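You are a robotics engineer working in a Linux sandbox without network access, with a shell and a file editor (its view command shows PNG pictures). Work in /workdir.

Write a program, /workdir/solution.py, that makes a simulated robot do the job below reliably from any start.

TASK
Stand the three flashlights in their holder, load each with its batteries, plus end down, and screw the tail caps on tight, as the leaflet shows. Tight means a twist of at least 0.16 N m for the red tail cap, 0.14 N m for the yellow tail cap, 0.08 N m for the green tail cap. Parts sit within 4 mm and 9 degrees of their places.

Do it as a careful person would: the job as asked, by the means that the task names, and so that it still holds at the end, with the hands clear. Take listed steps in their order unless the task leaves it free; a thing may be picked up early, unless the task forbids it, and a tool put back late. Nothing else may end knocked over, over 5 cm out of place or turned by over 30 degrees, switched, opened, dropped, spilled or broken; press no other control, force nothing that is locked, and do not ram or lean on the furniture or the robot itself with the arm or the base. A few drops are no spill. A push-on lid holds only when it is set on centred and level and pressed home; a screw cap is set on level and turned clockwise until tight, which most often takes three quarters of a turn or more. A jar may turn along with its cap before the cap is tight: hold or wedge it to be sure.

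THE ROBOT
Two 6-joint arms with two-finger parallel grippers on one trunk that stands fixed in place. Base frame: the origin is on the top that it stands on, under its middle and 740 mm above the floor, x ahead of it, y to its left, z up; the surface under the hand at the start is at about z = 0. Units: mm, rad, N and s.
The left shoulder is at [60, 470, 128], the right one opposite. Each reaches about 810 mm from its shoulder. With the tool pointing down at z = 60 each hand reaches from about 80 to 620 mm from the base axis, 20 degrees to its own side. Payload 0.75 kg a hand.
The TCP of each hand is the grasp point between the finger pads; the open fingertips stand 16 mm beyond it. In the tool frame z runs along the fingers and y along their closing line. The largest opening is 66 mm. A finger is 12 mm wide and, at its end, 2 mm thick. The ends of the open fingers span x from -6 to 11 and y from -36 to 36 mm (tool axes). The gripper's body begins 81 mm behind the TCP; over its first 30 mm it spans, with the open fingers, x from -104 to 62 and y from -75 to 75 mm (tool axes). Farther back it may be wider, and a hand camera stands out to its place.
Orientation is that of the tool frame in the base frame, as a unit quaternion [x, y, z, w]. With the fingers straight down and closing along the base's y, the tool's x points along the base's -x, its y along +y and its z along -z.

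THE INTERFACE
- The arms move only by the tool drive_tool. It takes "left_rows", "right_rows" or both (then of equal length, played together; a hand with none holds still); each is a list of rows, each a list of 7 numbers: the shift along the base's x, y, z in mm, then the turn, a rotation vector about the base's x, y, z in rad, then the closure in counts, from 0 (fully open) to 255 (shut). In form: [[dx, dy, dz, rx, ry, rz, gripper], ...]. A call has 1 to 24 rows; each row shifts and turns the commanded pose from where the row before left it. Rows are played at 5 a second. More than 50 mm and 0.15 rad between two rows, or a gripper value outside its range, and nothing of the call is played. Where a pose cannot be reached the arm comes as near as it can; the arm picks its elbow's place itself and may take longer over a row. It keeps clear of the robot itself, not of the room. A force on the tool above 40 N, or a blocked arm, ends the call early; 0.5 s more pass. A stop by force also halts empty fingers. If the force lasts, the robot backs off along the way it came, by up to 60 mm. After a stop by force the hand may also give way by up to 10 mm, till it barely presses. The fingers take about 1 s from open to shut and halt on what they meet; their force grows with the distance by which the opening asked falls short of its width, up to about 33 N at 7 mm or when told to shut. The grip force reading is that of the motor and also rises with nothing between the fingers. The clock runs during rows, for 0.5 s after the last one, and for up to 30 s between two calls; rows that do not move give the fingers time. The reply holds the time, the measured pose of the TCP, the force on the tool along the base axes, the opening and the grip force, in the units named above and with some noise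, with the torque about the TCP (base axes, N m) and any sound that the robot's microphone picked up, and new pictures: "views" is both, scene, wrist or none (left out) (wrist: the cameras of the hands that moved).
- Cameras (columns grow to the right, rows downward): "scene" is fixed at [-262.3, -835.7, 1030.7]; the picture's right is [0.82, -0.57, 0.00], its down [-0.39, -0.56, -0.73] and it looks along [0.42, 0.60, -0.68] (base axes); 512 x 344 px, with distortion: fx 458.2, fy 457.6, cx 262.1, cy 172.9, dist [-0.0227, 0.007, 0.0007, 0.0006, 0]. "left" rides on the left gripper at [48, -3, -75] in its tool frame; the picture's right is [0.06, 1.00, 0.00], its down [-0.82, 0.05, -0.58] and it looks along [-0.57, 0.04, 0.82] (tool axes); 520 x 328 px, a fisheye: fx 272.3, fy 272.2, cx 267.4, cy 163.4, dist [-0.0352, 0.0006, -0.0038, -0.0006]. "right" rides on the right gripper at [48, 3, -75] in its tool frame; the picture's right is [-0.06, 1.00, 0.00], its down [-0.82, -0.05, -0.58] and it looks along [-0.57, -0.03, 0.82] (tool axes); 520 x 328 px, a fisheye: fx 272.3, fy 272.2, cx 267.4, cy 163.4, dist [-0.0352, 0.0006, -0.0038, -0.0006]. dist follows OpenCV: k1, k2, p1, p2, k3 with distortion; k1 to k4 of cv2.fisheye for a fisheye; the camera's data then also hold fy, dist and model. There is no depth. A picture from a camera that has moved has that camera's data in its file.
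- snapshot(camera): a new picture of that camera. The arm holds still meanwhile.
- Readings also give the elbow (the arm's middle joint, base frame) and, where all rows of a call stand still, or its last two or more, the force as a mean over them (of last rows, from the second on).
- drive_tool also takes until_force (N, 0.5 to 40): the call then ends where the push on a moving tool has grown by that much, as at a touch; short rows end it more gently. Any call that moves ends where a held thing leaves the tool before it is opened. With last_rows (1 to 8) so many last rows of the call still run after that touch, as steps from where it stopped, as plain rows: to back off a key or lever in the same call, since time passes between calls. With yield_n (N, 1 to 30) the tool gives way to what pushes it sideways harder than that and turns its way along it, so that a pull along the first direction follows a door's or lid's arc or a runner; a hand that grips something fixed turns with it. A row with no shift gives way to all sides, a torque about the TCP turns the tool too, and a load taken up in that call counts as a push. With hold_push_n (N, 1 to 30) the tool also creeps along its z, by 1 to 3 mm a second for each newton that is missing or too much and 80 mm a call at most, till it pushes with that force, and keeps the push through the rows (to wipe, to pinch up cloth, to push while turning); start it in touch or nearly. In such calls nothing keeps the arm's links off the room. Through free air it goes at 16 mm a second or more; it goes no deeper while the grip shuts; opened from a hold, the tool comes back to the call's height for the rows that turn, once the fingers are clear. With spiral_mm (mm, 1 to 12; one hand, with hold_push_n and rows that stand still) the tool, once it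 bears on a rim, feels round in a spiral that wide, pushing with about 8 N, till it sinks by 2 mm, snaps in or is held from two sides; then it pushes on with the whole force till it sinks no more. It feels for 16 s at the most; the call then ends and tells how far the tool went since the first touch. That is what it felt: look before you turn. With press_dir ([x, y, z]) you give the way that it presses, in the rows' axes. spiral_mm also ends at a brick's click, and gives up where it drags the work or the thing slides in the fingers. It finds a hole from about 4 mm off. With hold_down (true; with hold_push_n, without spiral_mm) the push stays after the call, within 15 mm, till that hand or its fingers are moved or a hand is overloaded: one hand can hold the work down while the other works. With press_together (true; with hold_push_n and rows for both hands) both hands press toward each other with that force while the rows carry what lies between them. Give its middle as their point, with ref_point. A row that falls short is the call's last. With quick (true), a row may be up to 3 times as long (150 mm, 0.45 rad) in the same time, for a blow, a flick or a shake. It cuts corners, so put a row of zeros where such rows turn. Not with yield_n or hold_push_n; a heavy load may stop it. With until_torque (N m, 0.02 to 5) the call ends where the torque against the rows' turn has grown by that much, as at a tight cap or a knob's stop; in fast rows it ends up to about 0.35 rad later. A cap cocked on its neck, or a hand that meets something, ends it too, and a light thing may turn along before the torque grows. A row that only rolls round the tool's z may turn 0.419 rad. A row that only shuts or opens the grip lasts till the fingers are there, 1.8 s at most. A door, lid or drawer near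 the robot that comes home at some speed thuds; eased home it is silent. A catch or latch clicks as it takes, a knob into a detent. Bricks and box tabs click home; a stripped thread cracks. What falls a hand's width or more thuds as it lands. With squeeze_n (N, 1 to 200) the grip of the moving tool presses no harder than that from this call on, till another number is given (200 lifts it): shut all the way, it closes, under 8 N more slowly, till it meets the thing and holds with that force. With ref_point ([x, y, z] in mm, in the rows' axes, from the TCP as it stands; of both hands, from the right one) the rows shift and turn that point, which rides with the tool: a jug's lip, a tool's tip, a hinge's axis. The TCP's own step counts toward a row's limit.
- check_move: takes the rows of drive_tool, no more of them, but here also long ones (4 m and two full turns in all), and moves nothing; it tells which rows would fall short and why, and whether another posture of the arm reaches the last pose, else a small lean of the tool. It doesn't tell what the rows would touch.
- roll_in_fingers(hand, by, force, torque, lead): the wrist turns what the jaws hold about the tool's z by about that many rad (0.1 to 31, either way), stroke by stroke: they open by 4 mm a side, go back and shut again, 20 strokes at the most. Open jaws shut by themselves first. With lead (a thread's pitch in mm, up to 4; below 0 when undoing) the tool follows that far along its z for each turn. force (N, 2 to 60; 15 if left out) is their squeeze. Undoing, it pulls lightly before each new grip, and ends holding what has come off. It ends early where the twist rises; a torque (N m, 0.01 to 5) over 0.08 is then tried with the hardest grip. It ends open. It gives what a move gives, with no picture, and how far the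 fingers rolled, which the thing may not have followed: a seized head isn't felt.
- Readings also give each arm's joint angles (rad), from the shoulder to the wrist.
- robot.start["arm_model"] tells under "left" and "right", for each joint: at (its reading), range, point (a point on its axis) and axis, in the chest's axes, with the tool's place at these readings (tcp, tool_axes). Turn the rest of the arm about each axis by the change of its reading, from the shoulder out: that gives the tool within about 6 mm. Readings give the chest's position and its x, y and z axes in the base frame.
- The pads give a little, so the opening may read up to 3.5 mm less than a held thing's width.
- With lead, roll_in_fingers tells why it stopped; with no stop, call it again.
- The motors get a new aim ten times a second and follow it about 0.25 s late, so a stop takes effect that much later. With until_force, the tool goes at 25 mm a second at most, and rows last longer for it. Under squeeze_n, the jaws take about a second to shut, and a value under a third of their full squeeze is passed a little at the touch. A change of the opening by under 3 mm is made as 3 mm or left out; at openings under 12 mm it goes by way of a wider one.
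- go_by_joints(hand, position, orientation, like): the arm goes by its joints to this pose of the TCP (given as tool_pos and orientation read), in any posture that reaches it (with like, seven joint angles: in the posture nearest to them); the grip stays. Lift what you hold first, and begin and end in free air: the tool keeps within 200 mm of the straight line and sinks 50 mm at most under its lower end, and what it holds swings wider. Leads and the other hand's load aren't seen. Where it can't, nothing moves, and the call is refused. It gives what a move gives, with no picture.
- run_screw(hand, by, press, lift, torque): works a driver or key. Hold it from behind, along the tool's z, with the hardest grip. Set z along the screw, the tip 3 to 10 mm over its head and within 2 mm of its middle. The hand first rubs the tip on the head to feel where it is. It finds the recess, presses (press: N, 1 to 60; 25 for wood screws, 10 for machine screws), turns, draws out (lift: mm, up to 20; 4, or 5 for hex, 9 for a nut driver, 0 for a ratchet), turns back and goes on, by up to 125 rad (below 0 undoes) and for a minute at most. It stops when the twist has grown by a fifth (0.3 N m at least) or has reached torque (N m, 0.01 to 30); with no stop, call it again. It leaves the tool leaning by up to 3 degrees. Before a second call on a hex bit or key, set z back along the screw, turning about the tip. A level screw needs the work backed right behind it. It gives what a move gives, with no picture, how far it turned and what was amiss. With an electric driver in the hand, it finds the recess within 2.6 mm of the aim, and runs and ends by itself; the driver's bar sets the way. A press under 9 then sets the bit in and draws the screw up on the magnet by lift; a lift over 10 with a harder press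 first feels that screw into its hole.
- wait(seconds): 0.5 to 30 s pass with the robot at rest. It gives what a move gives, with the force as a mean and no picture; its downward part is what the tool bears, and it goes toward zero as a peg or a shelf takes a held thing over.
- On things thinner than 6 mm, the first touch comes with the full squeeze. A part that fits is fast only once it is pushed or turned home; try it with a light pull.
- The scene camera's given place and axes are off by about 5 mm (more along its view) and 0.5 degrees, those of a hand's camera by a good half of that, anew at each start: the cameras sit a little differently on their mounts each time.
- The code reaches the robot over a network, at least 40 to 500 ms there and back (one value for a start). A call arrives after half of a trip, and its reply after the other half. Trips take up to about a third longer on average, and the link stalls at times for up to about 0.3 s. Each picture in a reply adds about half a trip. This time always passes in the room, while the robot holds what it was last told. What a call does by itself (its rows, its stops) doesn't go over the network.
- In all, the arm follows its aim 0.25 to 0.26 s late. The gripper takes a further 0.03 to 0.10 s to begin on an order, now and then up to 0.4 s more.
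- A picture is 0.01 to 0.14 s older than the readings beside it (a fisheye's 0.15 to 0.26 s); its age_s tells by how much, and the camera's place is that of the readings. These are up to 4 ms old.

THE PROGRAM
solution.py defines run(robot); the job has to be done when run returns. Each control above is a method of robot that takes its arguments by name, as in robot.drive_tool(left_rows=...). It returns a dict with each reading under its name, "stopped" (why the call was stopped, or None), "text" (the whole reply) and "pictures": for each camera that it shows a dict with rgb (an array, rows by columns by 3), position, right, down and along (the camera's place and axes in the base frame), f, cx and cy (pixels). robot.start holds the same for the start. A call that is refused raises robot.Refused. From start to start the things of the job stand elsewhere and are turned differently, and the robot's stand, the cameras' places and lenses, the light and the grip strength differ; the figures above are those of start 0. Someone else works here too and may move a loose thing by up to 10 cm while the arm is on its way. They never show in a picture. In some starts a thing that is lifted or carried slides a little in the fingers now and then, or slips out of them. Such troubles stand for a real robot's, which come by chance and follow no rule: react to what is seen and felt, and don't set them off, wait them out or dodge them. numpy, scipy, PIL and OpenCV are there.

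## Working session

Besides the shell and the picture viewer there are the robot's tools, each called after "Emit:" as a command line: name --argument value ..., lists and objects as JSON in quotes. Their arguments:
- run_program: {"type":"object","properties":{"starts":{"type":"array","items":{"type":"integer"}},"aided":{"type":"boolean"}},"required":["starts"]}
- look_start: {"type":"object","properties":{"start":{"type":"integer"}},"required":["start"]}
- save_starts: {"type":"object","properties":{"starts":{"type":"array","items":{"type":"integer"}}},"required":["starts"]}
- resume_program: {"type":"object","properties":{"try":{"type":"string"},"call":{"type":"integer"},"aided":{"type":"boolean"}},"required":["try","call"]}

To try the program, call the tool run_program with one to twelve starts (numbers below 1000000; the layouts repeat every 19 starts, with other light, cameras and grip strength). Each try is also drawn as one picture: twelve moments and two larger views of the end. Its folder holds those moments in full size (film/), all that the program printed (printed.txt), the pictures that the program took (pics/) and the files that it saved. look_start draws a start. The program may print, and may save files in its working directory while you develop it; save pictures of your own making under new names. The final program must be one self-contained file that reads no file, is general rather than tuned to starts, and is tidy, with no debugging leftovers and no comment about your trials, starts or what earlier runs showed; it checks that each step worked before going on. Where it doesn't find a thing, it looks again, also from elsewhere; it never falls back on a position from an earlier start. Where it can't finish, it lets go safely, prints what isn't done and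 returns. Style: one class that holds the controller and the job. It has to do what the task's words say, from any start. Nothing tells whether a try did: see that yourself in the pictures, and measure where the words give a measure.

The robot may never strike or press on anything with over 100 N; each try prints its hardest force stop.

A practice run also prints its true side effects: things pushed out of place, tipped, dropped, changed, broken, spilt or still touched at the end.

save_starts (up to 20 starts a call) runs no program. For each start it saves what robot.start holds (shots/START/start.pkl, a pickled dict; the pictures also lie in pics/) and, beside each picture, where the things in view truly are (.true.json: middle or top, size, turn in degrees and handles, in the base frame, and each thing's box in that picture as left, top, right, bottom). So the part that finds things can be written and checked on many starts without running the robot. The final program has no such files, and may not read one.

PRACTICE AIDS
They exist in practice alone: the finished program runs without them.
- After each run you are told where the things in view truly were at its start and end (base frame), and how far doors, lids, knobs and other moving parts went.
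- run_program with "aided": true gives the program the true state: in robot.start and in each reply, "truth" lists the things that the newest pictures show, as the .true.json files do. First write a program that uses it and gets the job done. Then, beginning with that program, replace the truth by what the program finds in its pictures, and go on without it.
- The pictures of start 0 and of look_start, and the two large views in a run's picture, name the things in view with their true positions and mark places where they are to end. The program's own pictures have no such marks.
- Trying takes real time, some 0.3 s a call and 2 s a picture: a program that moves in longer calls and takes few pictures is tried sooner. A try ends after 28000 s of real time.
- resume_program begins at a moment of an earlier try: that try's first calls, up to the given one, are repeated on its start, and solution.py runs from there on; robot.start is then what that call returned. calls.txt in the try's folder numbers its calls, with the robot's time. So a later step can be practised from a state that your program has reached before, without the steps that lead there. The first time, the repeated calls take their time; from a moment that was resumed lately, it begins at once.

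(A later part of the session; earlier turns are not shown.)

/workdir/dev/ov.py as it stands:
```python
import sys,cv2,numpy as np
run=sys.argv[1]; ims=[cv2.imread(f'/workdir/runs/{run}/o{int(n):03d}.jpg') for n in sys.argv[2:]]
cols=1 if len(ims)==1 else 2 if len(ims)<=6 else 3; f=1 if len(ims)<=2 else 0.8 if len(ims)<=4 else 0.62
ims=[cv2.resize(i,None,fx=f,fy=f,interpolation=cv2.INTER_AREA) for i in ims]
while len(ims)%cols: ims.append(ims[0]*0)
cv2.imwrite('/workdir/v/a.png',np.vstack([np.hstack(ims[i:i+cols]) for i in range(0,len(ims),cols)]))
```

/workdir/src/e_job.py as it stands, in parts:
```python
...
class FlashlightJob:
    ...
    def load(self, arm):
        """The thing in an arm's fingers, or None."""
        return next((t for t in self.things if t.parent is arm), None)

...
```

Emit:
run_program --starts '[7,9,2]' --aided true

```text
start 7: the program ran to its end; ended at 1022 s after 520 calls; force stops 0; side effects: fl red cap is still touched; fl green cap is still touched; picture: runs/019_start7/film.png
truly, at the start (base frame, mm): flashlight holder middle [233.0, -14.0, 14.0], turned 99.0 degrees; red flashlight middle [364.0, -57.0, 84.0], turned -178.0 degrees; d cell middle [258.0, 239.0, 22.0], turned -88.0 degrees; d cell middle [260.0, 179.0, 22.0], turned -88.0 degrees; yellow flashlight middle [339.0, 393.0, 98.0], turned -106.0 degrees; c cell middle [401.0, -266.0, 18.0], turned -120.0 degrees; c cell middle [375.0, -310.0, 18.0], turned -120.0 degrees; c cell middle [349.0, -355.0, 18.0], turned -120.0 degrees; green flashlight middle [154.0, 273.0, 73.0], turned -50.0 degrees; penlight cell middle [256.0, 328.0, 12.0], turned -88.0 degrees; penlight cell middle [257.0, 288.0, 12.0], turned -88.0 degrees; red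 tail cap middle [387.0, 33.0, 12.0], turned -163.0 degrees; yellow tail cap middle [79.0, -134.0, 12.0], turned -28.0 degrees; green tail cap middle [375.0, -126.0, 12.0], turned -11.0 degrees; battery rest middle [258.0, 248.0, 4.0], turned -88.0 degrees; flashlight leaflet middle [624.0, -31.0, 133.0], turned -101.0 degrees
truly, at the end (base frame, mm): flashlight holder middle [233.0, -14.0, 14.0], turned 99.0 degrees; red flashlight middle [243.0, -99.0, 94.0], turned -141.0 degrees; d cell middle [244.0, -99.0, 146.0], turned -105.0 degrees; yellow flashlight middle [229.0, -10.0, 108.0], turned 97.0 degrees; green flashlight middle [215.0, 72.0, 83.0], turned -79.0 degrees; penlight cell middle [215.0, 72.0, 130.0], turned 119.0 degrees; red tail cap middle [290.0, 492.0, 335.0], turned -99.0 degrees; yellow tail cap middle [229.0, -10.0, 211.0], turned -156.0 degrees; green tail cap middle [377.0, -124.0, 57.0], turned -12.0 degrees; battery rest middle [375.0, -310.0, 4.0], turned -120.0 degrees; flashlight leaflet middle [624.0, -31.0, 133.0], turned -101.0 degrees; side plate middle [315.0, 535.0, 50.0], turned 0.0 degrees; door plate middle [315.0, 585.0, 50.0], turned 0.0 degrees; plate rest middle [315.0, 585.0, 11.0], turned -90.0 degrees; battery rest middle [258.0, 249.0, 4.0], turned -88.0 degrees; steel cup middle [460.0, 662.0, 35.0], turned -70.0 degrees
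the fingers did not close on the AA cell 2
no free way was found for the left arm
the red tail cap can't be brought to its place the way it is held
the red tail cap can't be brought to its place the way it is held
the red tail cap can't be brought to its place the way it is held
the red tail cap can't be brought to its place the way it is held
the red tail cap can't be brought to its place the way it is held
no free way was found for the right arm
the green tail cap can't be brought to its place the way it is held
the green tail cap can't be brought to its place the way it is held
the green tail cap can't be brought to its place the way it is held
the green tail cap can't be brought to its place the way it is held
the green tail cap can't be brought to its place the way it is held

start 9: the program ran to its end; ended at 1420 s after 696 calls; force stops 0; side effects: fl green cap is still touched; picture: runs/019_start9/film.png
truly, at the start (base frame, mm): flashlight holder middle [202.0, -11.0, 14.0], turned 164.0 degrees; red flashlight middle [406.0, 17.0, 84.0], turned -146.0 degrees; d cell middle [247.0, 217.0, 22.0], turned -82.0 degrees; d cell middle [255.0, 158.0, 22.0], turned -82.0 degrees; yellow flashlight middle [450.0, 301.0, 98.0], turned 56.0 degrees; c cell middle [242.0, -192.0, 18.0], turned -106.0 degrees; c cell middle [227.0, -242.0, 18.0], turned -106.0 degrees; c cell middle [213.0, -292.0, 18.0], turned -106.0 degrees; green flashlight middle [337.0, 270.0, 73.0], turned 157.0 degrees; penlight cell middle [235.0, 305.0, 12.0], turned -82.0 degrees; penlight cell middle [241.0, 265.0, 12.0], turned -82.0 degrees; red tail cap middle [372.0, 176.0, 12.0], turned -89.0 degrees; yellow tail cap middle [431.0, -239.0, 12.0],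 turned -141.0 degrees; green tail cap middle [328.0, -154.0, 12.0], turned -94.0 degrees; battery rest middle [246.0, 226.0, 4.0], turned -82.0 degrees; battery rest middle [227.0, -241.0, 4.0], turned -106.0 degrees
truly, at the end (base frame, mm): flashlight holder middle [202.0, -11.0, 14.0], turned 164.0 degrees; red flashlight middle [283.0, -38.0, 94.0], turned 164.0 degrees; d cell middle [283.0, -37.0, 146.0], turned 127.0 degrees; yellow flashlight middle [196.0, -13.0, 108.0], turned 42.0 degrees; green flashlight middle [116.0, 9.0, 83.0], turned 104.0 degrees; penlight cell middle [303.0, 240.0, 7.0], turned -116.0 degrees; red tail cap middle [372.0, 176.0, 12.0], turned -89.0 degrees; yellow tail cap middle [196.0, -13.0, 212.0], turned 2.0 degrees; green tail cap middle [332.0, -150.0, 60.0], turned -94.0 degrees; battery rest middle [227.0, -242.0, 4.0], turned -106.0 degrees; flashlight leaflet middle [578.0, 9.0, 133.0], turned -90.0 degrees; side plate middle [315.0, 535.0, 50.0], turned 0.0 degrees; door plate middle [315.0, 585.0, 50.0], turned 0.0 degrees; battery rest middle [163.0, 116.0, 18.0], turned -123.0 degrees; plate rest middle [315.0, 585.0, 11.0], turned -90.0 degrees; steel cup middle [460.0, 662.0, 35.0], turned -70.0 degrees
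the fingers did not close on the AA cell 2
the fingers did not close on the AA cell 2
the fingers did not close on the AA cell 2
the fingers did not close on the AA cell 2
the fingers did not close on the AA cell 2
the fingers did not close on the AA cell 2
the red tail cap is not seen where it was expected
the red tail cap is not seen where it was expected
the red tail cap is not seen where it was expected
the red tail cap is not seen where it was expected
the red tail cap is not seen where it was expected
the red tail cap is not seen where it was expected
no free way was found for the right arm
no free way was found for the right arm
no free way was found for the right arm
no free way was found for the right arm
no free way was found for the right arm
no free way was found for the right arm

start 2: the program ran to its end; ended at 2134 s after 871 calls; force stops 0; side effects: fl yellow cell3 was dropped, not set down; fl yellow cell2 was dropped, not set down; fl red cell1 was dropped, not set down; picture: runs/019_start2/film.png
truly, at the start (base frame, mm): flashlight holder middle [310.0, -28.0, 14.0], turned -89.0 degrees; red flashlight middle [446.0, -83.0, 84.0], turned -178.0 degrees; d cell middle [268.0, 211.0, 22.0], turned -88.0 degrees; d cell middle [270.0, 152.0, 22.0], turned -88.0 degrees; yellow flashlight middle [459.0, 238.0, 98.0], turned -127.0 degrees; c cell middle [166.0, -231.0, 18.0], turned -113.0 degrees; c cell middle [146.0, -278.0, 18.0], turned -113.0 degrees; c cell middle [126.0, -326.0, 18.0], turned -113.0 degrees; green flashlight middle [446.0, 73.0, 73.0], turned -131.0 degrees; penlight cell middle [265.0, 300.0, 12.0], turned -88.0 degrees; penlight cell middle [266.0, 261.0, 12.0], turned -88.0 degrees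; red tail cap middle [99.0, 232.0, 12.0], turned 48.0 degrees; yellow tail cap middle [192.0, -31.0, 12.0], turned 40.0 degrees; green tail cap middle [418.0, -298.0, 12.0], turned 36.0 degrees; battery rest middle [268.0, 221.0, 4.0], turned -88.0 degrees; flashlight leaflet middle [629.0, -41.0, 133.0], turned -93.0 degrees
truly, at the end (base frame, mm): flashlight holder middle [274.0, 0.0, 14.0], turned -103.0 degrees; red flashlight middle [297.0, 82.0, 94.0], turned -163.0 degrees; yellow flashlight middle [277.0, -6.0, 108.0], turned 136.0 degrees; c cell middle [208.0, -419.0, 13.0], turned -77.0 degrees; green flashlight middle [258.0, -87.0, 83.0], turned 134.0 degrees; red tail cap middle [297.0, 82.0, 183.0], turned 110.0 degrees; yellow tail cap middle [277.0, -6.0, 212.0], turned -127.0 degrees; green tail cap middle [258.0, -87.0, 162.0], turned -174.0 degrees; flashlight leaflet middle [629.0, -41.0, 133.0], turned -93.0 degrees; battery rest middle [146.0, -279.0, 4.0], turned -113.0 degrees; battery rest middle [268.0, 239.0, 4.0], turned -89.0 degrees
the C cell 2 has not gone in
the yellow flashlight is not seen where it was expected
the holder is nowhere to be seen
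the holder is nowhere to be seen
the right arm was stopped: stopped in row 12 (right hand): the held thing left the tool; the commanded pose is now the measured one
no way was found to handle the C cell 3
no way was found to handle the C cell 3
the fingers did not close on the AA cell 1
the AA cell 1 has not gone in
```

```bash
cd /workdir; n=7; grep -n -A200 'PICK AA cell 1' runs/019_start$n/notes.txt | cut -d'#' -f1 | cut -c1-330 | head -90
```

```text
142:PICK AA cell 1 left 618
143- 126 c345 l in tool [ -1.8 -5.8 127.3] op 31.3 err [-4.7 -0.6 0.1] tilt 90 A10.90/0 <  
144- 127 c348 l in tool [19.2 -0.3 55.6] op 31.3 err [-4.7 -0.5 0. ] tilt 90 A10.92/1 < g4.6,-3.4 g0.5,-1.1  
145- 128 c350 l in tool [27.1 -0.8 31.9] op 31.3 err [-4.7 -0.5 0. ] tilt 90 A10.85/0 < g0.9,0.8  
146- 129 c354 l in tool [30.5 0. 23.1] op 12.7 err [-4.9 -0.6 -0.1] tilt 91 A10.86/0 < g0.3,0.4 g2.3,2.0  
147-LINE AA cell 1
148- 130 c358 l tip [ 0.8 -0.9 31. ] sd [1.1 0.4 0.3] lean [ 2.7 -2.7] err [-1.2 0.8 -0.6] tilt 176 A10.88/1 < w1,297,0.10  
149- 131 c359 r tip [ 1.1 -0.8 30.8] sd [0.5 0.4 0.3] lean [ 2.9 -2.6] err [-0.9 1.1 -0.7] tilt 176 gl0.91/1 A10.79/1 <  
150- 132 c361 l tip [-0.9 0.4 21.5] sd [0.5 0.4 0.3] lean [-0.6 0.7] err [-1.4 0.6 -1. ] tilt 178 A10.83/0 < g0.4,4.8  
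151- 133 c362 r tip [-1.2 0.2 21.5] sd [0.4 0.4 0.3] lean [-0.3 0.9] err [-1.6 0.5 -1. ] tilt 178 gl0.92/0 A10.81/1 <  
152- 134 c364 l tip [-0.9 0.6 4.8] sd [0.4 0.2 0.2] lean [-0.3 0.3] err [-1.2 0.7 -0.7] tilt 179 gl0.80/2 A10.86/0 < g0.8,-2.2  
153- 135 c365 r tip [-1.1 0.5 4.7] sd [0.3 0.2 0.2] lean [-0.1 0.4] err [-0.3 0.6 -0.8] tilt 179 gl0.94/1 A10.81/2 <  
154- 136 c369 l tip [-0.6 1. 6.4] sd [0.4 0.2 0.2] lean [-0.2 0.2] err [-0.9 0.1 -1.1] tilt 179 gl0.88/1 A10.86/0 < t0.3,-6.6 g1.0,6.0 g0.4,-0.5  
155- 137 c370 r tip [-0.7 0.8 6.4] sd [0.3 0.2 0.2] lean [-0.1 0.3] err [-1. -0.1 -1.1] tilt 179 gl0.95/0 A10.85/2 <  
156- 138 c372 l tip [-0.7 0.8 5. ] sd [0.3 0.2 0.2] lean [-0.1 0.2] err [-1. -0.1 -0.5] tilt 179 gl0.79/1 A10.84/0 < t0.4,-1.6  
157- 139 c373 r tip [-0.7 0.8 5. ] sd [0.3 0.2 0.2] lean [0. 0.2] err [-0.9 0.9 -0.5] tilt 179 gl0.96/0 A10.81/1 <  
158- 140 c377 l tip [-1.1 0.3 7.1] sd [0.3 0.2 0.2] lean [0.2 0.7] err [-1.2 0.6 -1.4] tilt 179 gl0.89/1 A10.84/0 < t0.5,-3.6 t1.6,-1.7 t0.4,0.0  
159- 141 c378 r tip [-1.1 0.3 7. ] sd [0.3 0.2 0.2] lean [0.2 0.7] err [-1.2 0.6 -1.5] tilt 179 gl0.96/0 A10.89/0 <  
160- 142 c383 l tip [ -1.2 0. -17. ] sd [0.3 0.2 0.2] lean [-0.4 0.2] err [-0.6 0.1 -1.5] tilt 179 gl0.65/1 A10.69/1 < t0.4,0.7 g0.8,3.8 g0.7,1.2 g0.7,-0.7  
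161- 143 c384 r tip [ -1.1 0.1 -17.1] sd [0.3 0.2 0.2] lean [-0.4 0.2] err [-0.5 0.1 -1.6] tilt 179 gl0.87/0 A10.65/2 A1+0.23/11 <  
162- 144 c388 r   < g0.7,1.0  
163-PICK AA cell 2 left 688
164- 145 c391 l in tool [-37.5 1.2 118.2] op 31.6 err [-4.2 -0.5 0. ] tilt 90 A20.88/1 <  
165- 146 c393 l in tool [ 5.7 -1.2 56.2] op 31.6 err [-4.2 -0.5 0. ] tilt 90 A20.80/0 < g2.5,-2.2  
166- 147 c395 l in tool [21.6 -0.5 37.9] op 31.6 err [-4.2 -0.5 0. ] tilt 90 A20.84/0 < g0.6,-0.5  
167-MISHAP the fingers did not close on the AA cell 2
168-PICK AA cell 2 left 710
169- 148 c401 l in tool [-33. 0.3 116.5] op 30.8 err [-4.3 -1.4 0. ] tilt 90 A20.91/2 < g0.4,0.2 g2.7,2.8  
170- 149 c404 l in tool [ 8.3 0.9 54.8] op 30.8 err [-4.2 -1.2 -0.1] tilt 90 A20.79/23 < g3.3,-0.7 t1.2,-1.0  
171- 150 c406 l in tool [20.6 0.8 39. ] op 30.8 err [-4.2 -1.2 -0.1] tilt 90 A20.84/2 < g0.4,1.0  
172- 151 c410 l in tool [26.1 -0. 29.2] op 12.4 err [-3.9 -1.1 0.8] tilt 90 A20.90/1 < g0.9,-0.2 g2.1,1.6  
173-LINE AA cell 2
174- 152 c413 l tip [-1.7 -1.2 40.1] sd [1.2 0.7 0.4] lean [ 2.2 -1. ] err [ 0.1 1.5 -0.4] tilt 177 A20.94/1 < w1,298,0.11  
175- 153 c414 r tip [-2.3 -2.2 39.8] sd [0.5 0.6 0.3] lean [ 2.2 -0.9] err [-0.5 0.6 -0.7] tilt 177 gl0.94/0 A20.79/1 <  
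176- 154 c416 l tip [-0.5 0.7 19.5] sd [0.5 0.2 0.3] lean [-0. 0.9] err [-0.7 0.2 -1. ] tilt 179 gl0.88/1 A20.93/0 < g0.3,2.9  
177- 155 c417 r tip [-0.7 0.5 19.4] sd [0.4 0.2 0.2] lean [0. 0.9] err [-0.8 0. -1.1] tilt 179 gl0.94/0 A20.78/1 <  
178- 156 c419 l tip [-0.4 0.4 5.2] sd [0.4 0.2 0.2] lean [-0.3 0.7] err [-0.7 0.8 -1.3] tilt 179 gl0.90/0 A20.94/0 < g0.4,-1.3  
179- 157 c420 r tip [-0.5 0.3 5.1] sd [0.3 0.2 0.2] lean [-0.2 0.7] err [-0.8 0.7 -0.4] tilt 179 gl0.94/0 A20.85/1 <  
180- 158 c423 l tip [ -0.7 0.9 -17.1] sd [0.4 0.2 0.2] lean [-0.3 0.6] err [-0. 0.4 -0.6] tilt 179 gl0.84/7 A20.87/2 < g1.1,-1.2 g1.2,-0.2  
181- 159 c424 r tip [ -0.7 0.9 -17.3] sd [0.3 0.2 0.2] lean [-0.2 0.6] err [-0.1 0.3 0.2] tilt 179 gl0.87/1 A20.63/2 A2+0.27/1 <  
182- 160 c428 r   < g1.9,1.7  
183-CHECK cells 428
184-PICK red tail cap left 753
185- 161 c433 l in tool [ 4.3 2.1 131.2] op 65.6 err [-0.4 -0.1 -0.3] tilt 0 rc0.99/0 <  
186- 162 c435 l in tool [ 0.2 0.7 64.6] op 65.6 err [-0.4 -0. -0.4] tilt 0 rc1.00/2 < g0.5,1.5  
187- 163 c438 l in tool [-0.2 -0.1 31.3] op 65.6 err [-0.4 0.1 -0.4] tilt 0 rc0.83/5 < g2.2,0.1 t0.4,-0.5  
188- 164 c442 l in tool [ 0.1 0. 22.7] op 47.0 err [-0.9 0.5 0.1] tilt 0 rc0.84/1 < g1.0,-0.2 g1.6,-5.2  
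189-LINE red tail cap
190-MISHAP no free way was found for the left arm
191-LINE red tail cap
192-MISHAP the red tail cap can't be brought to its place the way it is held
193-LINE red tail cap
194-MISHAP the red tail cap can't be brought to its place the way it is held
195-LINE red tail cap
196-MISHAP the red tail cap can't be brought to its place the way it is held
197-LINE red tail cap
198-MISHAP the red tail cap can't be brought to its place the way it is held
199-LINE red tail cap
200-MISHAP the red tail cap can't be brought to its place the way it is held
201-PICK yellow tail cap right 782
202- 165 c445 r in tool [-15.2 -8.2 127.1] op 64.5 err [ 0.4 -3.1 -1.1] tilt 0 yc0.63/0 yc+0.72/0 <  
203- 166 c447 r in tool [-0.9 -1.7 62.1] op 64.5 err [ 0.4 -3.2 -1.1] tilt 0 yc0.81/1 < g2.1,-0.1  
204- 167 c449 r in tool [ 0.1 0.2 31.6] op 64.5 err [ 0.3 -3.3 -1.2] tilt 0 yc0.80/0 < g0.8,0.2  
205- 168 c453 r in tool [-0.1 -0.1 21.4] op 39.7 err [ 0.8 -3.1 -1.3] tilt 0 yc0.90/3 < g0.5,-0.6 g2.3,-0.7  
206-LINE yellow tail cap
207- 169 c457 r tip [-0.6 2.2 35.7] sd [0.4 0.5 0.9] lean [0. 2.6] err [-0.9 0.1 -0.3] tilt 2 yl0.68/8 yc0.76/1 < w1,310,0.07  
208- 170 c458 l tip [-0.6 2.2 35.7] sd [0.4 0.5 0.9] lean [0. 2.6] err [-0.9 0.1 -0.3] tilt 2 yl0.92/0 <  
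209- 171 c461 r tip [-0.9 0. 14.1] sd [0.3 0.4 0.8] lean [-1. 0.3] err [-0.5 0.4 0.1] tilt 2 yl0.63/2 yl+0.74/1 yc0.89/0 < g2.5,-3.4 t1.1,-1.7  
210- 172 c462 l tip [-1. 0. 14.1] sd [0.3 0.4 0.8] lean [-1. 0.3] err [-0.5 0.4 0.1] tilt 2 yl0.92/0 <  
211- 173 c464 r tip [-1.3 0.7 5.8] sd [0.3 0.4 0.7] lean [-1.2 0.6] err [-0.8 0.1 -0.2] tilt 1 yl0.62/1 yl+0.68/1 yc0.89/0 < g0.8,-0.0  
212- 174 c465 l tip [-1.3 0.7 5.8] sd [0.3 0.4 0.7] lean [-1.2 0.6] err [-0.8 0.1 -0.2] tilt 1 yl0.89/0 <  
213- 175 c470 r tip [-1.5 0.4 7.6] sd [0.3 0.3 0.8] lean [-0.7 -0.2] err [-0.9 0.7 -0.4] tilt 1 yl0.57/0 yl+0.61/1 yc0.89/0 < t1.9,0.1 t1.0,-0.2 t0.9,1.0 t0.4,1.5  
214- 176 c471 l tip [-1.5 0.4 7.6] sd [0.3 0.3 0.8] lean [-0.7 -0.2] err [-0.9 0.7 -0.4] tilt 1 yl0.89/0 <  
215- 177 c474 r tip [-1.8 0.8 6.4] sd [0.3 0.3 0.6] lean [-0.7 -0.3] err [-0.2 -0. 0.4] tilt 1 yl0.74/1 yc0.89/0 < t0.8,0.3 t0.2,0.6  
216- 178 c475 l tip [-1.8 0.8 6.4] sd [0.3 0.3 0.6] lean [-0.7 -0.3] err [-0.2 -0. -0.6] tilt 1 yl0.87/0 <  
217- 179 c477 r tip [-2.3 0.1 5.5] sd [0.2 0.3 0.6] lean [-0.5 -0.1] err [-0.6 0.3 -0.5] tilt 1 yl0.66/0 yc0.89/0 < t0.6,-0.4  
218- 180 c478 l tip [-2.3 0.1 5.5] sd [0.2 0.3 0.6] lean [-0.5 -0.1] err [-0.6 0.3 -0.5] tilt 1 yl0.86/1 <  
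219- 181 c482 r tip [-1.8 1.7 -0.2] sd [0.2 0.3 0.5] lean [-0.3 -0.1] err [-0.1 -0.1 -0.2] tilt 1 yl0.65/0 yl+0.74/1 yc0.86/0 < t0.8,0.4 t0.7,0.9 g1.0,0.8  
220- 182 c483 l tip [-1.8 1.7 -0.3] sd [0.2 0.3 0.5] lean [-0.3 -0.1] err [-0.1 -0.1 -0.3] tilt 1 yl0.86/0 <  
221-   TRUE {'centre': [227.0, -8.0, 218.0], 'yaw': 72.0, 'tilt': 1, 'foot_top_z': [205.0, 230.0]} ([229.0, -10.0, 108.0], 98.0, 0) F [1.4, 3.8, 8.1] [-0.29, 0.03, 0.0] [227.7, -14.1, 227.9] -1.866
222- 183 c485 r tip [-1.3 0.4 -4.5] sd [0.2 0.3 0.5] lean [-0.6 -0.1] err [-0.7 0.6 -0.5] tilt 0 yl0.62/2 yl+0.58/4 yc0.81/0 < g0.4,-0.2  
223- 184 c486 l tip [-1.3 0.4 -4.5] sd [0.2 0.3 0.5] lean [-0.6 -0.1] err [-0.7 1.6 -0.5] tilt 0 yl0.90/0 <  
224-   TRUE {'centre': [227.0, -10.0, 214.0], 'yaw': 71.0, 'tilt': 0, 'foot_top_z': [201.0, 226.0]} ([228.0, -9.0, 108.0], 99.0, 0) F [5.1, 12.7, 6.7] [-0.28, 0.12, 0.03] [228.1, -14.9, 223.9] -1.861
225- 185 c488 r tip [ 0.5 0. -5.3] sd [0.9 3.1 2. ] lean [-0.9 -0.2] err [-0.3 0.3 -0.3] tilt 0 yl0.00/0 yl+0.57/3 yc0.79/0 < g1.5,3.4  
226- 186 c489 l tip [-0.8 -0.2 -5.1] sd [0.8 0.6 0.9] lean [-0.9 -0.2] err [-1. 0.1 -0.1] tilt 0 yl0.88/0 <  
227-   TRUE {'centre': [228.0, -9.0, 213.0], 'yaw': 72.0, 'tilt': 0, 'foot_top_z': [201.0, 226.0]} ([228.0, -9.0, 108.0], 99.0, 0) F [3.9, 8.2, 12.3] [-0.41, 0.0, -0.08] [228.8, -15.1, 223.7] -1.864
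228-CHECK on_yellow 489
229-  STOP 490 roll_in_fingers None | None
230-0]]
231-fingers rolled: 3.002
```

```bash
cd /workdir && cat > dev/caps.py <<'E'
import sys,pickle
for run in sys.argv[1:]:
    L=pickle.load(open(f'/workdir/runs/{run}/log.pkl','rb')); print(run)
    for i,(n,k,r) in enumerate(L):
        if n=='roll_in_fingers':
            h=k['hand']; t=r['text']; keys=[x for x in r if not x.startswith(('left','right','chest')) and x not in('text','pictures','truth','time','stopped')]
            print(i,round(r['time']),{a:b for a,b in k.items() if a!='hand'},r['stopped'],{x:r[x] for x in keys},r[h+'_tool_pos'],r[h+'_opening'],r[h+'_joint angles'][-1],r[h+'_contact_force'],r[h+'_moment'])
            for m in L[i+1:i+3][-1:]:
                print('     ',[(x['name'][:8],x['centre'],x['yaw'],x['tilt']) for x in m[2].get('truth',[]) if 'cap' in x['name'] and x['centre'][2]>100 or x['name']=='flashlight holder'])
E
python dev/caps.py 019_start7 019_start9 019_start2 | cut -c1-330; sed -n 229,240p runs/019_start7/notes.txt | cut -c1-200
```

```text
019_start7
490 871 {'by': 3.0, 'lead': 1.5, 'torque': 0.196, 'force': 15} None {'fingers rolled': 3.002, 'strokes': 2} [225.9, -17.1, 206.9] 60.2 1.131 [1.8, 3.7, 3.4] [-0.1, 0.07, 0.02]
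      [('flashlig', [233.0, -14.0, 14.0], 99.0, 0), ('red tail', [228.0, 185.0, 296.0], 173.0, 58), ('yellow t', [229.0, -10.0, 213.0], -102.0, 0)]
493 889 {'by': 3.0, 'lead': 1.5, 'torque': 0.196, 'force': 15} None {'fingers rolled': 3.002, 'strokes': 3} [226.0, -17.5, 206.7] 56.4 2.023 [-1.5, -4.6, -1.4] [-0.09, 0.05, 0.02]
      [('flashlig', [233.0, -14.0, 14.0], 99.0, 0), ('red tail', [227.0, 185.0, 296.0], 173.0, 58), ('yellow t', [229.0, -10.0, 212.0], 87.0, 0)]
496 919 {'by': 3.0, 'lead': 1.5, 'torque': 0.196, 'force': 15} None {'fingers rolled': 3.002, 'strokes': 3} [226.0, -17.5, 210.3] 65.9 1.868 [-3.1, -6.8, -3.6] [0.12, -0.01, -0.01]
      [('flashlig', [233.0, -14.0, 14.0], 99.0, 0), ('red tail', [227.0, 185.0, 297.0], 173.0, 58), ('yellow t', [229.0, -10.0, 211.0], -82.0, 0)]
499 979 {'by': 3.0, 'lead': 1.5, 'torque': 0.196, 'force': 15} the force on the tool changed by as much as was asked; the commanded pose is now the measured one {'fingers rolled': 1.361, 'strokes': 3} [225.0, -16.4, 217.1] 65.9 3.053 [-2.7, -6.4, -5.8] [0.14, -0.05, -0.03]
      [('flashlig', [233.0, -14.0, 14.0], 99.0, 0), ('red tail', [227.0, 185.0, 297.0], 173.0, 58), ('yellow t', [229.0, -10.0, 211.0], -156.0, 0)]
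019_start9
667 1332 {'by': 3.0, 'lead': 1.5, 'torque': 0.196, 'force': 15} None {'fingers rolled': 3.002, 'strokes': 3} [196.5, -14.7, 221.4] 61.2 2.492 [0.1, 1.1, 0.7] [0.04, 0.0, -0.03]
      [('flashlig', [202.0, -11.0, 14.0], 164.0, 0), ('yellow t', [196.0, -13.0, 213.0], 62.0, 0)]
670 1374 {'by': 3.0, 'lead': 1.5, 'torque': 0.196, 'force': 15} the force on the tool changed by as much as was asked; the commanded pose is now the measured one {'fingers rolled': 1.047, 'strokes': 1} [195.5, -13.5, 259.0] 66.0 2.29 [3.4, 11.0, 4.9] [-0.22, 0.03, -0.02]
      [('flashlig', [202.0, -11.0, 14.0], 164.0, 0), ('yellow t', [196.0, -13.0, 212.0], 2.0, 0)]
673 1381 {'by': 3.0, 'lead': 1.5, 'torque': 0.196, 'force': 15} the jaws are shut, and hold nothing {'fingers rolled': 0.0, 'strokes': 0} [195.4, -14.1, 255.6] 0.0 2.295 [2.7, 8.8, 3.7] [-0.07, 0.0, 0.01]
      [('flashlig', [202.0, -11.0, 14.0], 164.0, 0), ('yellow t', [196.0, -13.0, 212.0], 2.0, 0)]
676 1384 {'by': 3.0, 'lead': 1.5, 'torque': 0.196, 'force': 15} the jaws are shut, and hold nothing {'fingers rolled': 0.0, 'strokes': 0} [194.9, -14.1, 256.2] 0.0 2.295 [2.3, 9.1, 2.8] [-0.08, 0.03, -0.01]
      [('flashlig', [202.0, -11.0, 14.0], 164.0, 0), ('yellow t', [196.0, -13.0, 212.0], 2.0, 0)]
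019_start2
708 1601 {'by': 3.0, 'lead': 1.5, 'torque': 0.22399999999999998, 'force': 15} None {'fingers rolled': 3.002, 'strokes': 3} [292.2, 79.4, 198.7] 66.0 -0.937 [-3.0, 5.6, -2.7] [-0.13, -0.13, 0.0]
      [('flashlig', [274.0, 0.0, 14.0], -103.0, 0), ('red tail', [297.0, 82.0, 185.0], -104.0, 0)]
711 1620 {'by': 3.0, 'lead': 1.5, 'torque': 0.22399999999999998, 'force': 15} None {'fingers rolled': 3.002, 'strokes': 3} [292.4, 79.4, 197.2] 66.0 -1.831 [0.1, -2.1, 1.2] [0.04, 0.09, 0.0]
      [('flashlig', [274.0, 0.0, 14.0], -103.0, 0), ('red tail', [297.0, 82.0, 185.0], 86.0, 0)]
714 1646 {'by': 3.0, 'lead': 1.5, 'torque': 0.22399999999999998, 'force': 15} None {'fingers rolled': 3.002, 'strokes': 3} [292.1, 79.5, 193.1] 66.0 -1.682 [1.7, -3.8, 2.0] [0.07, 0.08, 0.03]
      [('flashlig', [274.0, 0.0, 14.0], -103.0, 0), ('red tail', [297.0, 82.0, 184.0], -84.0, 0)]
717 1672 {'by': 3.0, 'lead': 1.5, 'torque': 0.22399999999999998, 'force': 15} None {'fingers rolled': 3.002, 'strokes': 3} [292.8, 80.8, 188.1] 65.7 -1.522 [1.7, -2.7, 1.3] [0.04, 0.08, 0.0]
      [('flashlig', [274.0, 0.0, 14.0], -103.0, 0), ('red tail', [297.0, 82.0, 183.0], 110.0, 0)]
795 1853 {'by': 3.0, 'lead': 1.5, 'torque': 0.196, 'force': 15} None {'fingers rolled': 3.002, 'strokes': 4} [270.7, -3.6, 203.5] 61.4 1.045 [1.0, 2.2, 0.8] [-0.11, 0.14, 0.04]
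      [('flashlig', [274.0, 0.0, 14.0], -103.0, 0), ('red tail', [297.0, 82.0, 183.0], 110.0, 0), ('yellow t', [277.0, -6.0, 213.0], 72.0, 0)]
798 1878 {'by': 3.0, 'lead': 1.5, 'torque': 0.196, 'force': 15} None {'fingers rolled': 3.002, 'strokes': 3} [271.4, -2.5, 206.1] 65.3 1.936 [-2.6, -5.4, -2.1] [0.16, -0.02, 0.05]
      [('flashlig', [274.0, 0.0, 14.0], -103.0, 0), ('red tail', [297.0, 82.0, 183.0], 110.0, 0), ('yellow t', [277.0, -6.0, 212.0], -88.0, 0)]
801 1913 {'by': 3.0, 'lead': 1.5, 'torque': 0.196, 'force': 15} the force on the tool changed by as much as was asked; the commanded pose is now the measured one {'fingers rolled': 0.698, 'strokes': 1} [273.7, -3.4, 245.7] 65.7 3.058 [-2.1, -2.9, -3.7] [0.18, -0.14, -0.02]
      [('flashlig', [274.0, 0.0, 14.0], -103.0, 0), ('red tail', [297.0, 82.0, 183.0], 110.0, 0), ('yellow t', [277.0, -6.0, 212.0], -128.0, 0)]
804 1919 {'by': 3.0, 'lead': 1.5, 'torque': 0.196, 'force': 15} the jaws are shut, and hold nothing {'fingers rolled': 0.0, 'strokes': 0} [272.9, -3.6, 244.0] 0.0 3.058 [4.9, 11.6, 5.0] [-0.13, 0.01, 0.01]
      [('flashlig', [274.0, 0.0, 14.0], -103.0, 0), ('red tail', [297.0, 82.0, 183.0], 110.0, 0), ('yellow t', [277.0, -6.0, 212.0], -127.0, 0)]
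856 2028 {'by': 3.0, 'lead': 1.5, 'torque': 0.11199999999999999, 'force': 15} None {'fingers rolled': 3.002, 'strokes': 2} [253.5, -86.6, 172.3] 44.6 2.241 [0.2, -0.5, 0.6] [-0.09, 0.07, 0.01]
      [('flashlig', [274.0, 0.0, 14.0], -103.0, 0), ('red tail', [297.0, 82.0, 183.0], 110.0, 0), ('yellow t', [277.0, -6.0, 212.0], -127.0, 0), ('green ta', [258.0, -87.0, 164.0], -26.0, 0)]
859 2061 {'by': 3.0, 'lead': 1.5, 'torque': 0.11199999999999999, 'force': 15} None {'fingers rolled': 3.002, 'strokes': 3} [254.2, -85.8, 173.9] 65.7 2.084 [-0.1, 0.7, -1.1] [0.11, 0.0, -0.03]
      [('flashlig', [274.0, 0.0, 14.0], -103.0, 0), ('red tail', [297.0, 82.0, 183.0], 110.0, 0), ('yellow t', [277.0, -6.0, 212.0], -127.0, 0), ('green ta', [258.0, -87.0, 163.0], 163.0, 0)]
862 2093 {'by': 3.0, 'lead': 1.5, 'torque': 0.11199999999999999, 'force': 15} None {'fingers rolled': 3.002, 'strokes': 3} [252.8, -85.8, 171.1] 65.3 1.93 [-2.3, -3.4, -1.6] [0.17, -0.04, -0.03]
      [('flashlig', [274.0, 0.0, 14.0], -103.0, 0), ('red tail', [297.0, 82.0, 183.0], 110.0, 0), ('yellow t', [277.0, -6.0, 212.0], -127.0, 0), ('green ta', [258.0, -87.0, 162.0], -4.0, 0)]
865 2126 {'by': 3.0, 'lead': 1.5, 'torque': 0.11199999999999999, 'force': 15} None {'fingers rolled': 3.002, 'strokes': 3} [252.8, -85.4, 171.9] 65.3 1.784 [-1.3, -2.5, -0.9] [0.22, -0.05, 0.0]
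      [('flashlig', [274.0, 0.0, 14.0], -103.0, 0), ('red tail', [297.0, 82.0, 183.0], 110.0, 0), ('yellow t', [277.0, -6.0, 212.0], -127.0, 0), ('green ta', [258.0, -87.0, 162.0], -174.0, 0)]
  STOP 490 roll_in_fingers None | None
0]]
fingers rolled: 3.002
strokes: 2 
 187 c491 r   <  # hh0.73/0 rl0.77/1 yl0.77/1 yc0.00/0 gl0.51/38 gc0.76/1
 188 c492 l   <  # rl0.96/0 rc0.70/0 yl0.87/1
   TRUE {'centre': [229.0, -10.0, 213.0], 'yaw': -102.0, 'tilt': 0, 'foot_top_z': [201.0, 225.0]} ([229.0, -10.0, 108.0], 98.0, 0) F [1.8, 3.7, 3.4] [-0.1, 0.07, 0.02] [225.9, -17.1, 206.9] 1.131
  STOP 493 roll_in_fingers None | None
0]]
fingers rolled: 3.002
strokes: 3 
 189 c494 r   <  # hh0.70/0 rl0.38/3 yl0.53/0 yc0.00/0 gc0.00/0
```

```bash
cd /workdir && python - <<'E'
import pickle
L=pickle.load(open('runs/019_start7/log.pkl','rb'))
for i in (496,499): 
    t=L[i][2]['text']; print(i,[l[:260] for l in t.split('\n') if not l.startswith(('left','right','chest'))])
L=pickle.load(open('runs/019_start2/log.pkl','rb'))
for i in (801,): 
    t=L[i][2]['text']; print(i,[l[:260] for l in t.split('\n') if not l.startswith(('left','right','chest'))])
E
grep -h TRUE runs/019_start2/notes.txt runs/019_start9/notes.txt | grep -o "centre.*tilt': [0-9]*\|F .*" | paste - - | cut -c1-170; ls runs/019_start2 | head -3; cat runs/019_start2/printed.txt | tail -5
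```

```text
496 ['time: 918.6', 'fingers rolled: 3.002', 'strokes: 3']
499 ['time: 979.0', 'stopped: the force on the tool changed by as much as was asked; the commanded pose is now the measured one', 'fingers rolled: 1.361', 'strokes: 3']
801 ['time: 1912.8', 'stopped: the force on the tool changed by as much as was asked; the commanded pose is now the measured one', 'fingers rolled: 0.698', 'strokes: 1']
centre': [296.0, 80.0, 189.0], 'yaw': 66.0, 'tilt': 0	F [-1.2, 2.1, -0.2] [0.02, -0.01, -0.01] [292.1, 77.6, 202.9] -0.047
centre': [297.0, 81.0, 190.0], 'yaw': 66.0, 'tilt': 1	F [5.3, -8.1, 2.3] [0.16, 0.06, 0.02] [292.6, 78.1, 203.4] -0.049
centre': [297.0, 82.0, 186.0], 'yaw': 66.0, 'tilt': 0	F [1.1, -2.5, 2.3] [-0.15, -0.03, 0.0] [292.8, 78.5, 199.5] -0.049
centre': [297.0, 82.0, 185.0], 'yaw': -104.0, 'tilt': 0	F [-3.0, 5.6, -2.7] [-0.13, -0.13, 0.0] [292.2, 79.4, 198.7] -0.937
centre': [297.0, 82.0, 185.0], 'yaw': 86.0, 'tilt': 0	F [0.1, -2.1, 1.2] [0.04, 0.09, 0.0] [292.4, 79.4, 197.2] -1.831
centre': [297.0, 82.0, 184.0], 'yaw': -84.0, 'tilt': 0	F [1.7, -3.8, 2.0] [0.07, 0.08, 0.03] [292.1, 79.5, 193.1] -1.682
centre': [297.0, 82.0, 183.0], 'yaw': 110.0, 'tilt': 0	F [1.7, -2.7, 1.3] [0.04, 0.08, 0.0] [292.8, 80.8, 188.1] -1.522
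centre': [276.0, -7.0, 216.0], 'yaw': -109.0, 'tilt': 1	F [6.3, 13.0, 4.6] [-0.19, 0.05, -0.06] [272.5, -3.9, 226.0] 0.363
centre': [277.0, -5.0, 215.0], 'yaw': -109.0, 'tilt': 2	F [-3.8, -8.9, -4.6] [-0.08, -0.03, 0.0] [272.4, -3.3, 224.6] 0.363
centre': [277.0, -6.0, 213.0], 'yaw': -110.0, 'tilt': 0	F [4.5, 8.5, 14.1] [-0.29, 0.04, 0.05] [273.2, -3.1, 221.8] 0.363
centre': [277.0, -6.0, 213.0], 'yaw': 72.0, 'tilt': 0	F [1.0, 2.2, 0.8] [-0.11, 0.14, 0.04] [270.7, -3.6, 203.5] 1.045
centre': [277.0, -6.0, 212.0], 'yaw': -88.0, 'tilt': 0	F [-2.6, -5.4, -2.1] [0.16, -0.02, 0.05] [271.4, -2.5, 206.1] 1.936
centre': [277.0, -6.0, 212.0], 'yaw': -128.0, 'tilt': 0	F [-2.1, -2.9, -3.7] [0.18, -0.14, -0.02] [273.7, -3.4, 245.7] 3.058
centre': [277.0, -6.0, 212.0], 'yaw': -127.0, 'tilt': 0	F [4.9, 11.6, 5.0] [-0.13, 0.01, 0.01] [272.9, -3.6, 244.0] 3.058
centre': [258.0, -88.0, 168.0], 'yaw': 145.0, 'tilt': 0	F [0.6, 2.0, 1.3] [-0.16, 0.12, 0.03] [254.3, -85.8, 177.3] -0.763
centre': [258.0, -88.0, 165.0], 'yaw': 145.0, 'tilt': 0	F [2.0, 5.5, 6.7] [-0.24, 0.2, 0.02] [254.1, -86.1, 173.5] -0.757
centre': [258.0, -88.0, 165.0], 'yaw': 145.0, 'tilt': 0	F [1.6, 4.5, 9.2] [-0.29, 0.2, 0.03] [254.2, -86.5, 173.4] -0.761
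centre': [258.0, -87.0, 164.0], 'yaw': -26.0, 'tilt': 0	F [0.2, -0.5, 0.6] [-0.09, 0.07, 0.01] [253.5, -86.6, 172.3] 2.241
centre': [258.0, -87.0, 163.0], 'yaw': 163.0, 'tilt': 0	F [-0.1, 0.7, -1.1] [0.11, 0.0, -0.03] [254.2, -85.8, 173.9] 2.084
centre': [258.0, -87.0, 162.0], 'yaw': -4.0, 'tilt': 0	F [-2.3, -3.4, -1.6] [0.17, -0.04, -0.03] [252.8, -85.8, 171.1] 1.93
centre': [258.0, -87.0, 162.0], 'yaw': -174.0, 'tilt': 0	F [-1.3, -2.5, -0.9] [0.22, -0.05, 0.0] [252.8, -85.4, 171.9] 1.784
centre': [194.0, -11.0, 218.0], 'yaw': -126.0, 'tilt': 1	F [3.5, 11.5, 6.0] [-0.27, 0.01, 0.01] [194.9, -8.9, 223.2] -0.3
centre': [195.0, -11.0, 214.0], 'yaw': -126.0, 'tilt': 1	F [2.6, 9.4, 4.8] [-0.24, 0.21, -0.03] [195.4, -9.6, 219.1] -0.3
centre': [195.0, -11.0, 214.0], 'yaw': -126.0, 'tilt': 1	F [1.5, 11.4, 8.3] [-0.2, 0.3, -0.06] [195.6, -9.6, 219.0] -0.3
centre': [196.0, -13.0, 213.0], 'yaw': 62.0, 'tilt': 0	F [0.1, 1.1, 0.7] [0.04, 0.0, -0.03] [196.5, -14.7, 221.4] 2.492
centre': [196.0, -13.0, 212.0], 'yaw': 2.0, 'tilt': 0	F [3.4, 11.0, 4.9] [-0.22, 0.03, -0.02] [195.5, -13.5, 259.0] 2.29
centre': [196.0, -13.0, 212.0], 'yaw': 2.0, 'tilt': 0	F [2.7, 8.8, 3.7] [-0.07, 0.0, 0.01] [195.4, -14.1, 255.6] 2.295
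centre': [196.0, -13.0, 212.0], 'yaw': 2.0, 'tilt': 0	F [2.3, 9.1, 2.8] [-0.08, 0.03, -0.01] [194.9, -14.1, 256.2] 2.295
calls.txt
cells.pkl
film
the right arm was stopped: stopped in row 12 (right hand): the held thing left the tool; the commanded pose is now the measured one
no way was found to handle the C cell 3
no way was found to handle the C cell 3
the fingers did not close on the AA cell 1
the AA cell 1 has not gone in
```

```bash
cd /workdir && grep -n "PICK\|MISHAP\|FORGET\|STOP" runs/019_start2/notes.txt | grep -v roll_in | cut -c1-150 | paste -sd'|' | cut -c1-3000; python dev/ov.py 019_start7 179 180 185 186 189 190
```

```text
1:PICK green flashlight left 83|10:PICK green flashlight right 161|26:PICK red flashlight right 224|35:PICK red flashlight left 275|51:PICK yellow flashlight left 337|60:PICK yellow flashlight right 403|82:PICK D cell 1 left 522|103:PICK D cell 2 left 604|124:PICK C cell 1 right 696|139:PICK C cell 2 right 771|159:MISHAP the C cell 2 has not gone in|170:PICK C cell 3 right 894|176:FORGET AA cell 1|177:FORGET AA cell 2|180:FORGET holder|181:MISHAP the yellow flashlight is not seen where it was expected|182:MISHAP the holder is nowhere to be seen|183:MISHAP the holder is nowhere to be seen|184:  STOP 543 drive_tool stopped in row 12 (right hand): the held thing left the tool; the commanded pose is now the measured one | None|185:MISHAP the right arm was stopped: stopped in row 12 (right hand): the held thing left the tool; the commanded pose is now the measured one|186:FORGET C cell 3|187:MISHAP no way was found to handle the C cell 3|188:MISHAP no way was found to handle the C cell 3|189:PICK AA cell 1 left 1300|193:MISHAP the fingers did not close on the AA cell 1|194:PICK AA cell 1 left 1333|210:MISHAP the AA cell 1 has not gone in|221:PICK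 AA cell 2 left 1422|241:PICK red tail cap left 1499|299:PICK yellow tail cap left 1678|308:PICK yellow tail cap right 1745|366:PICK green tail cap right 1922
```

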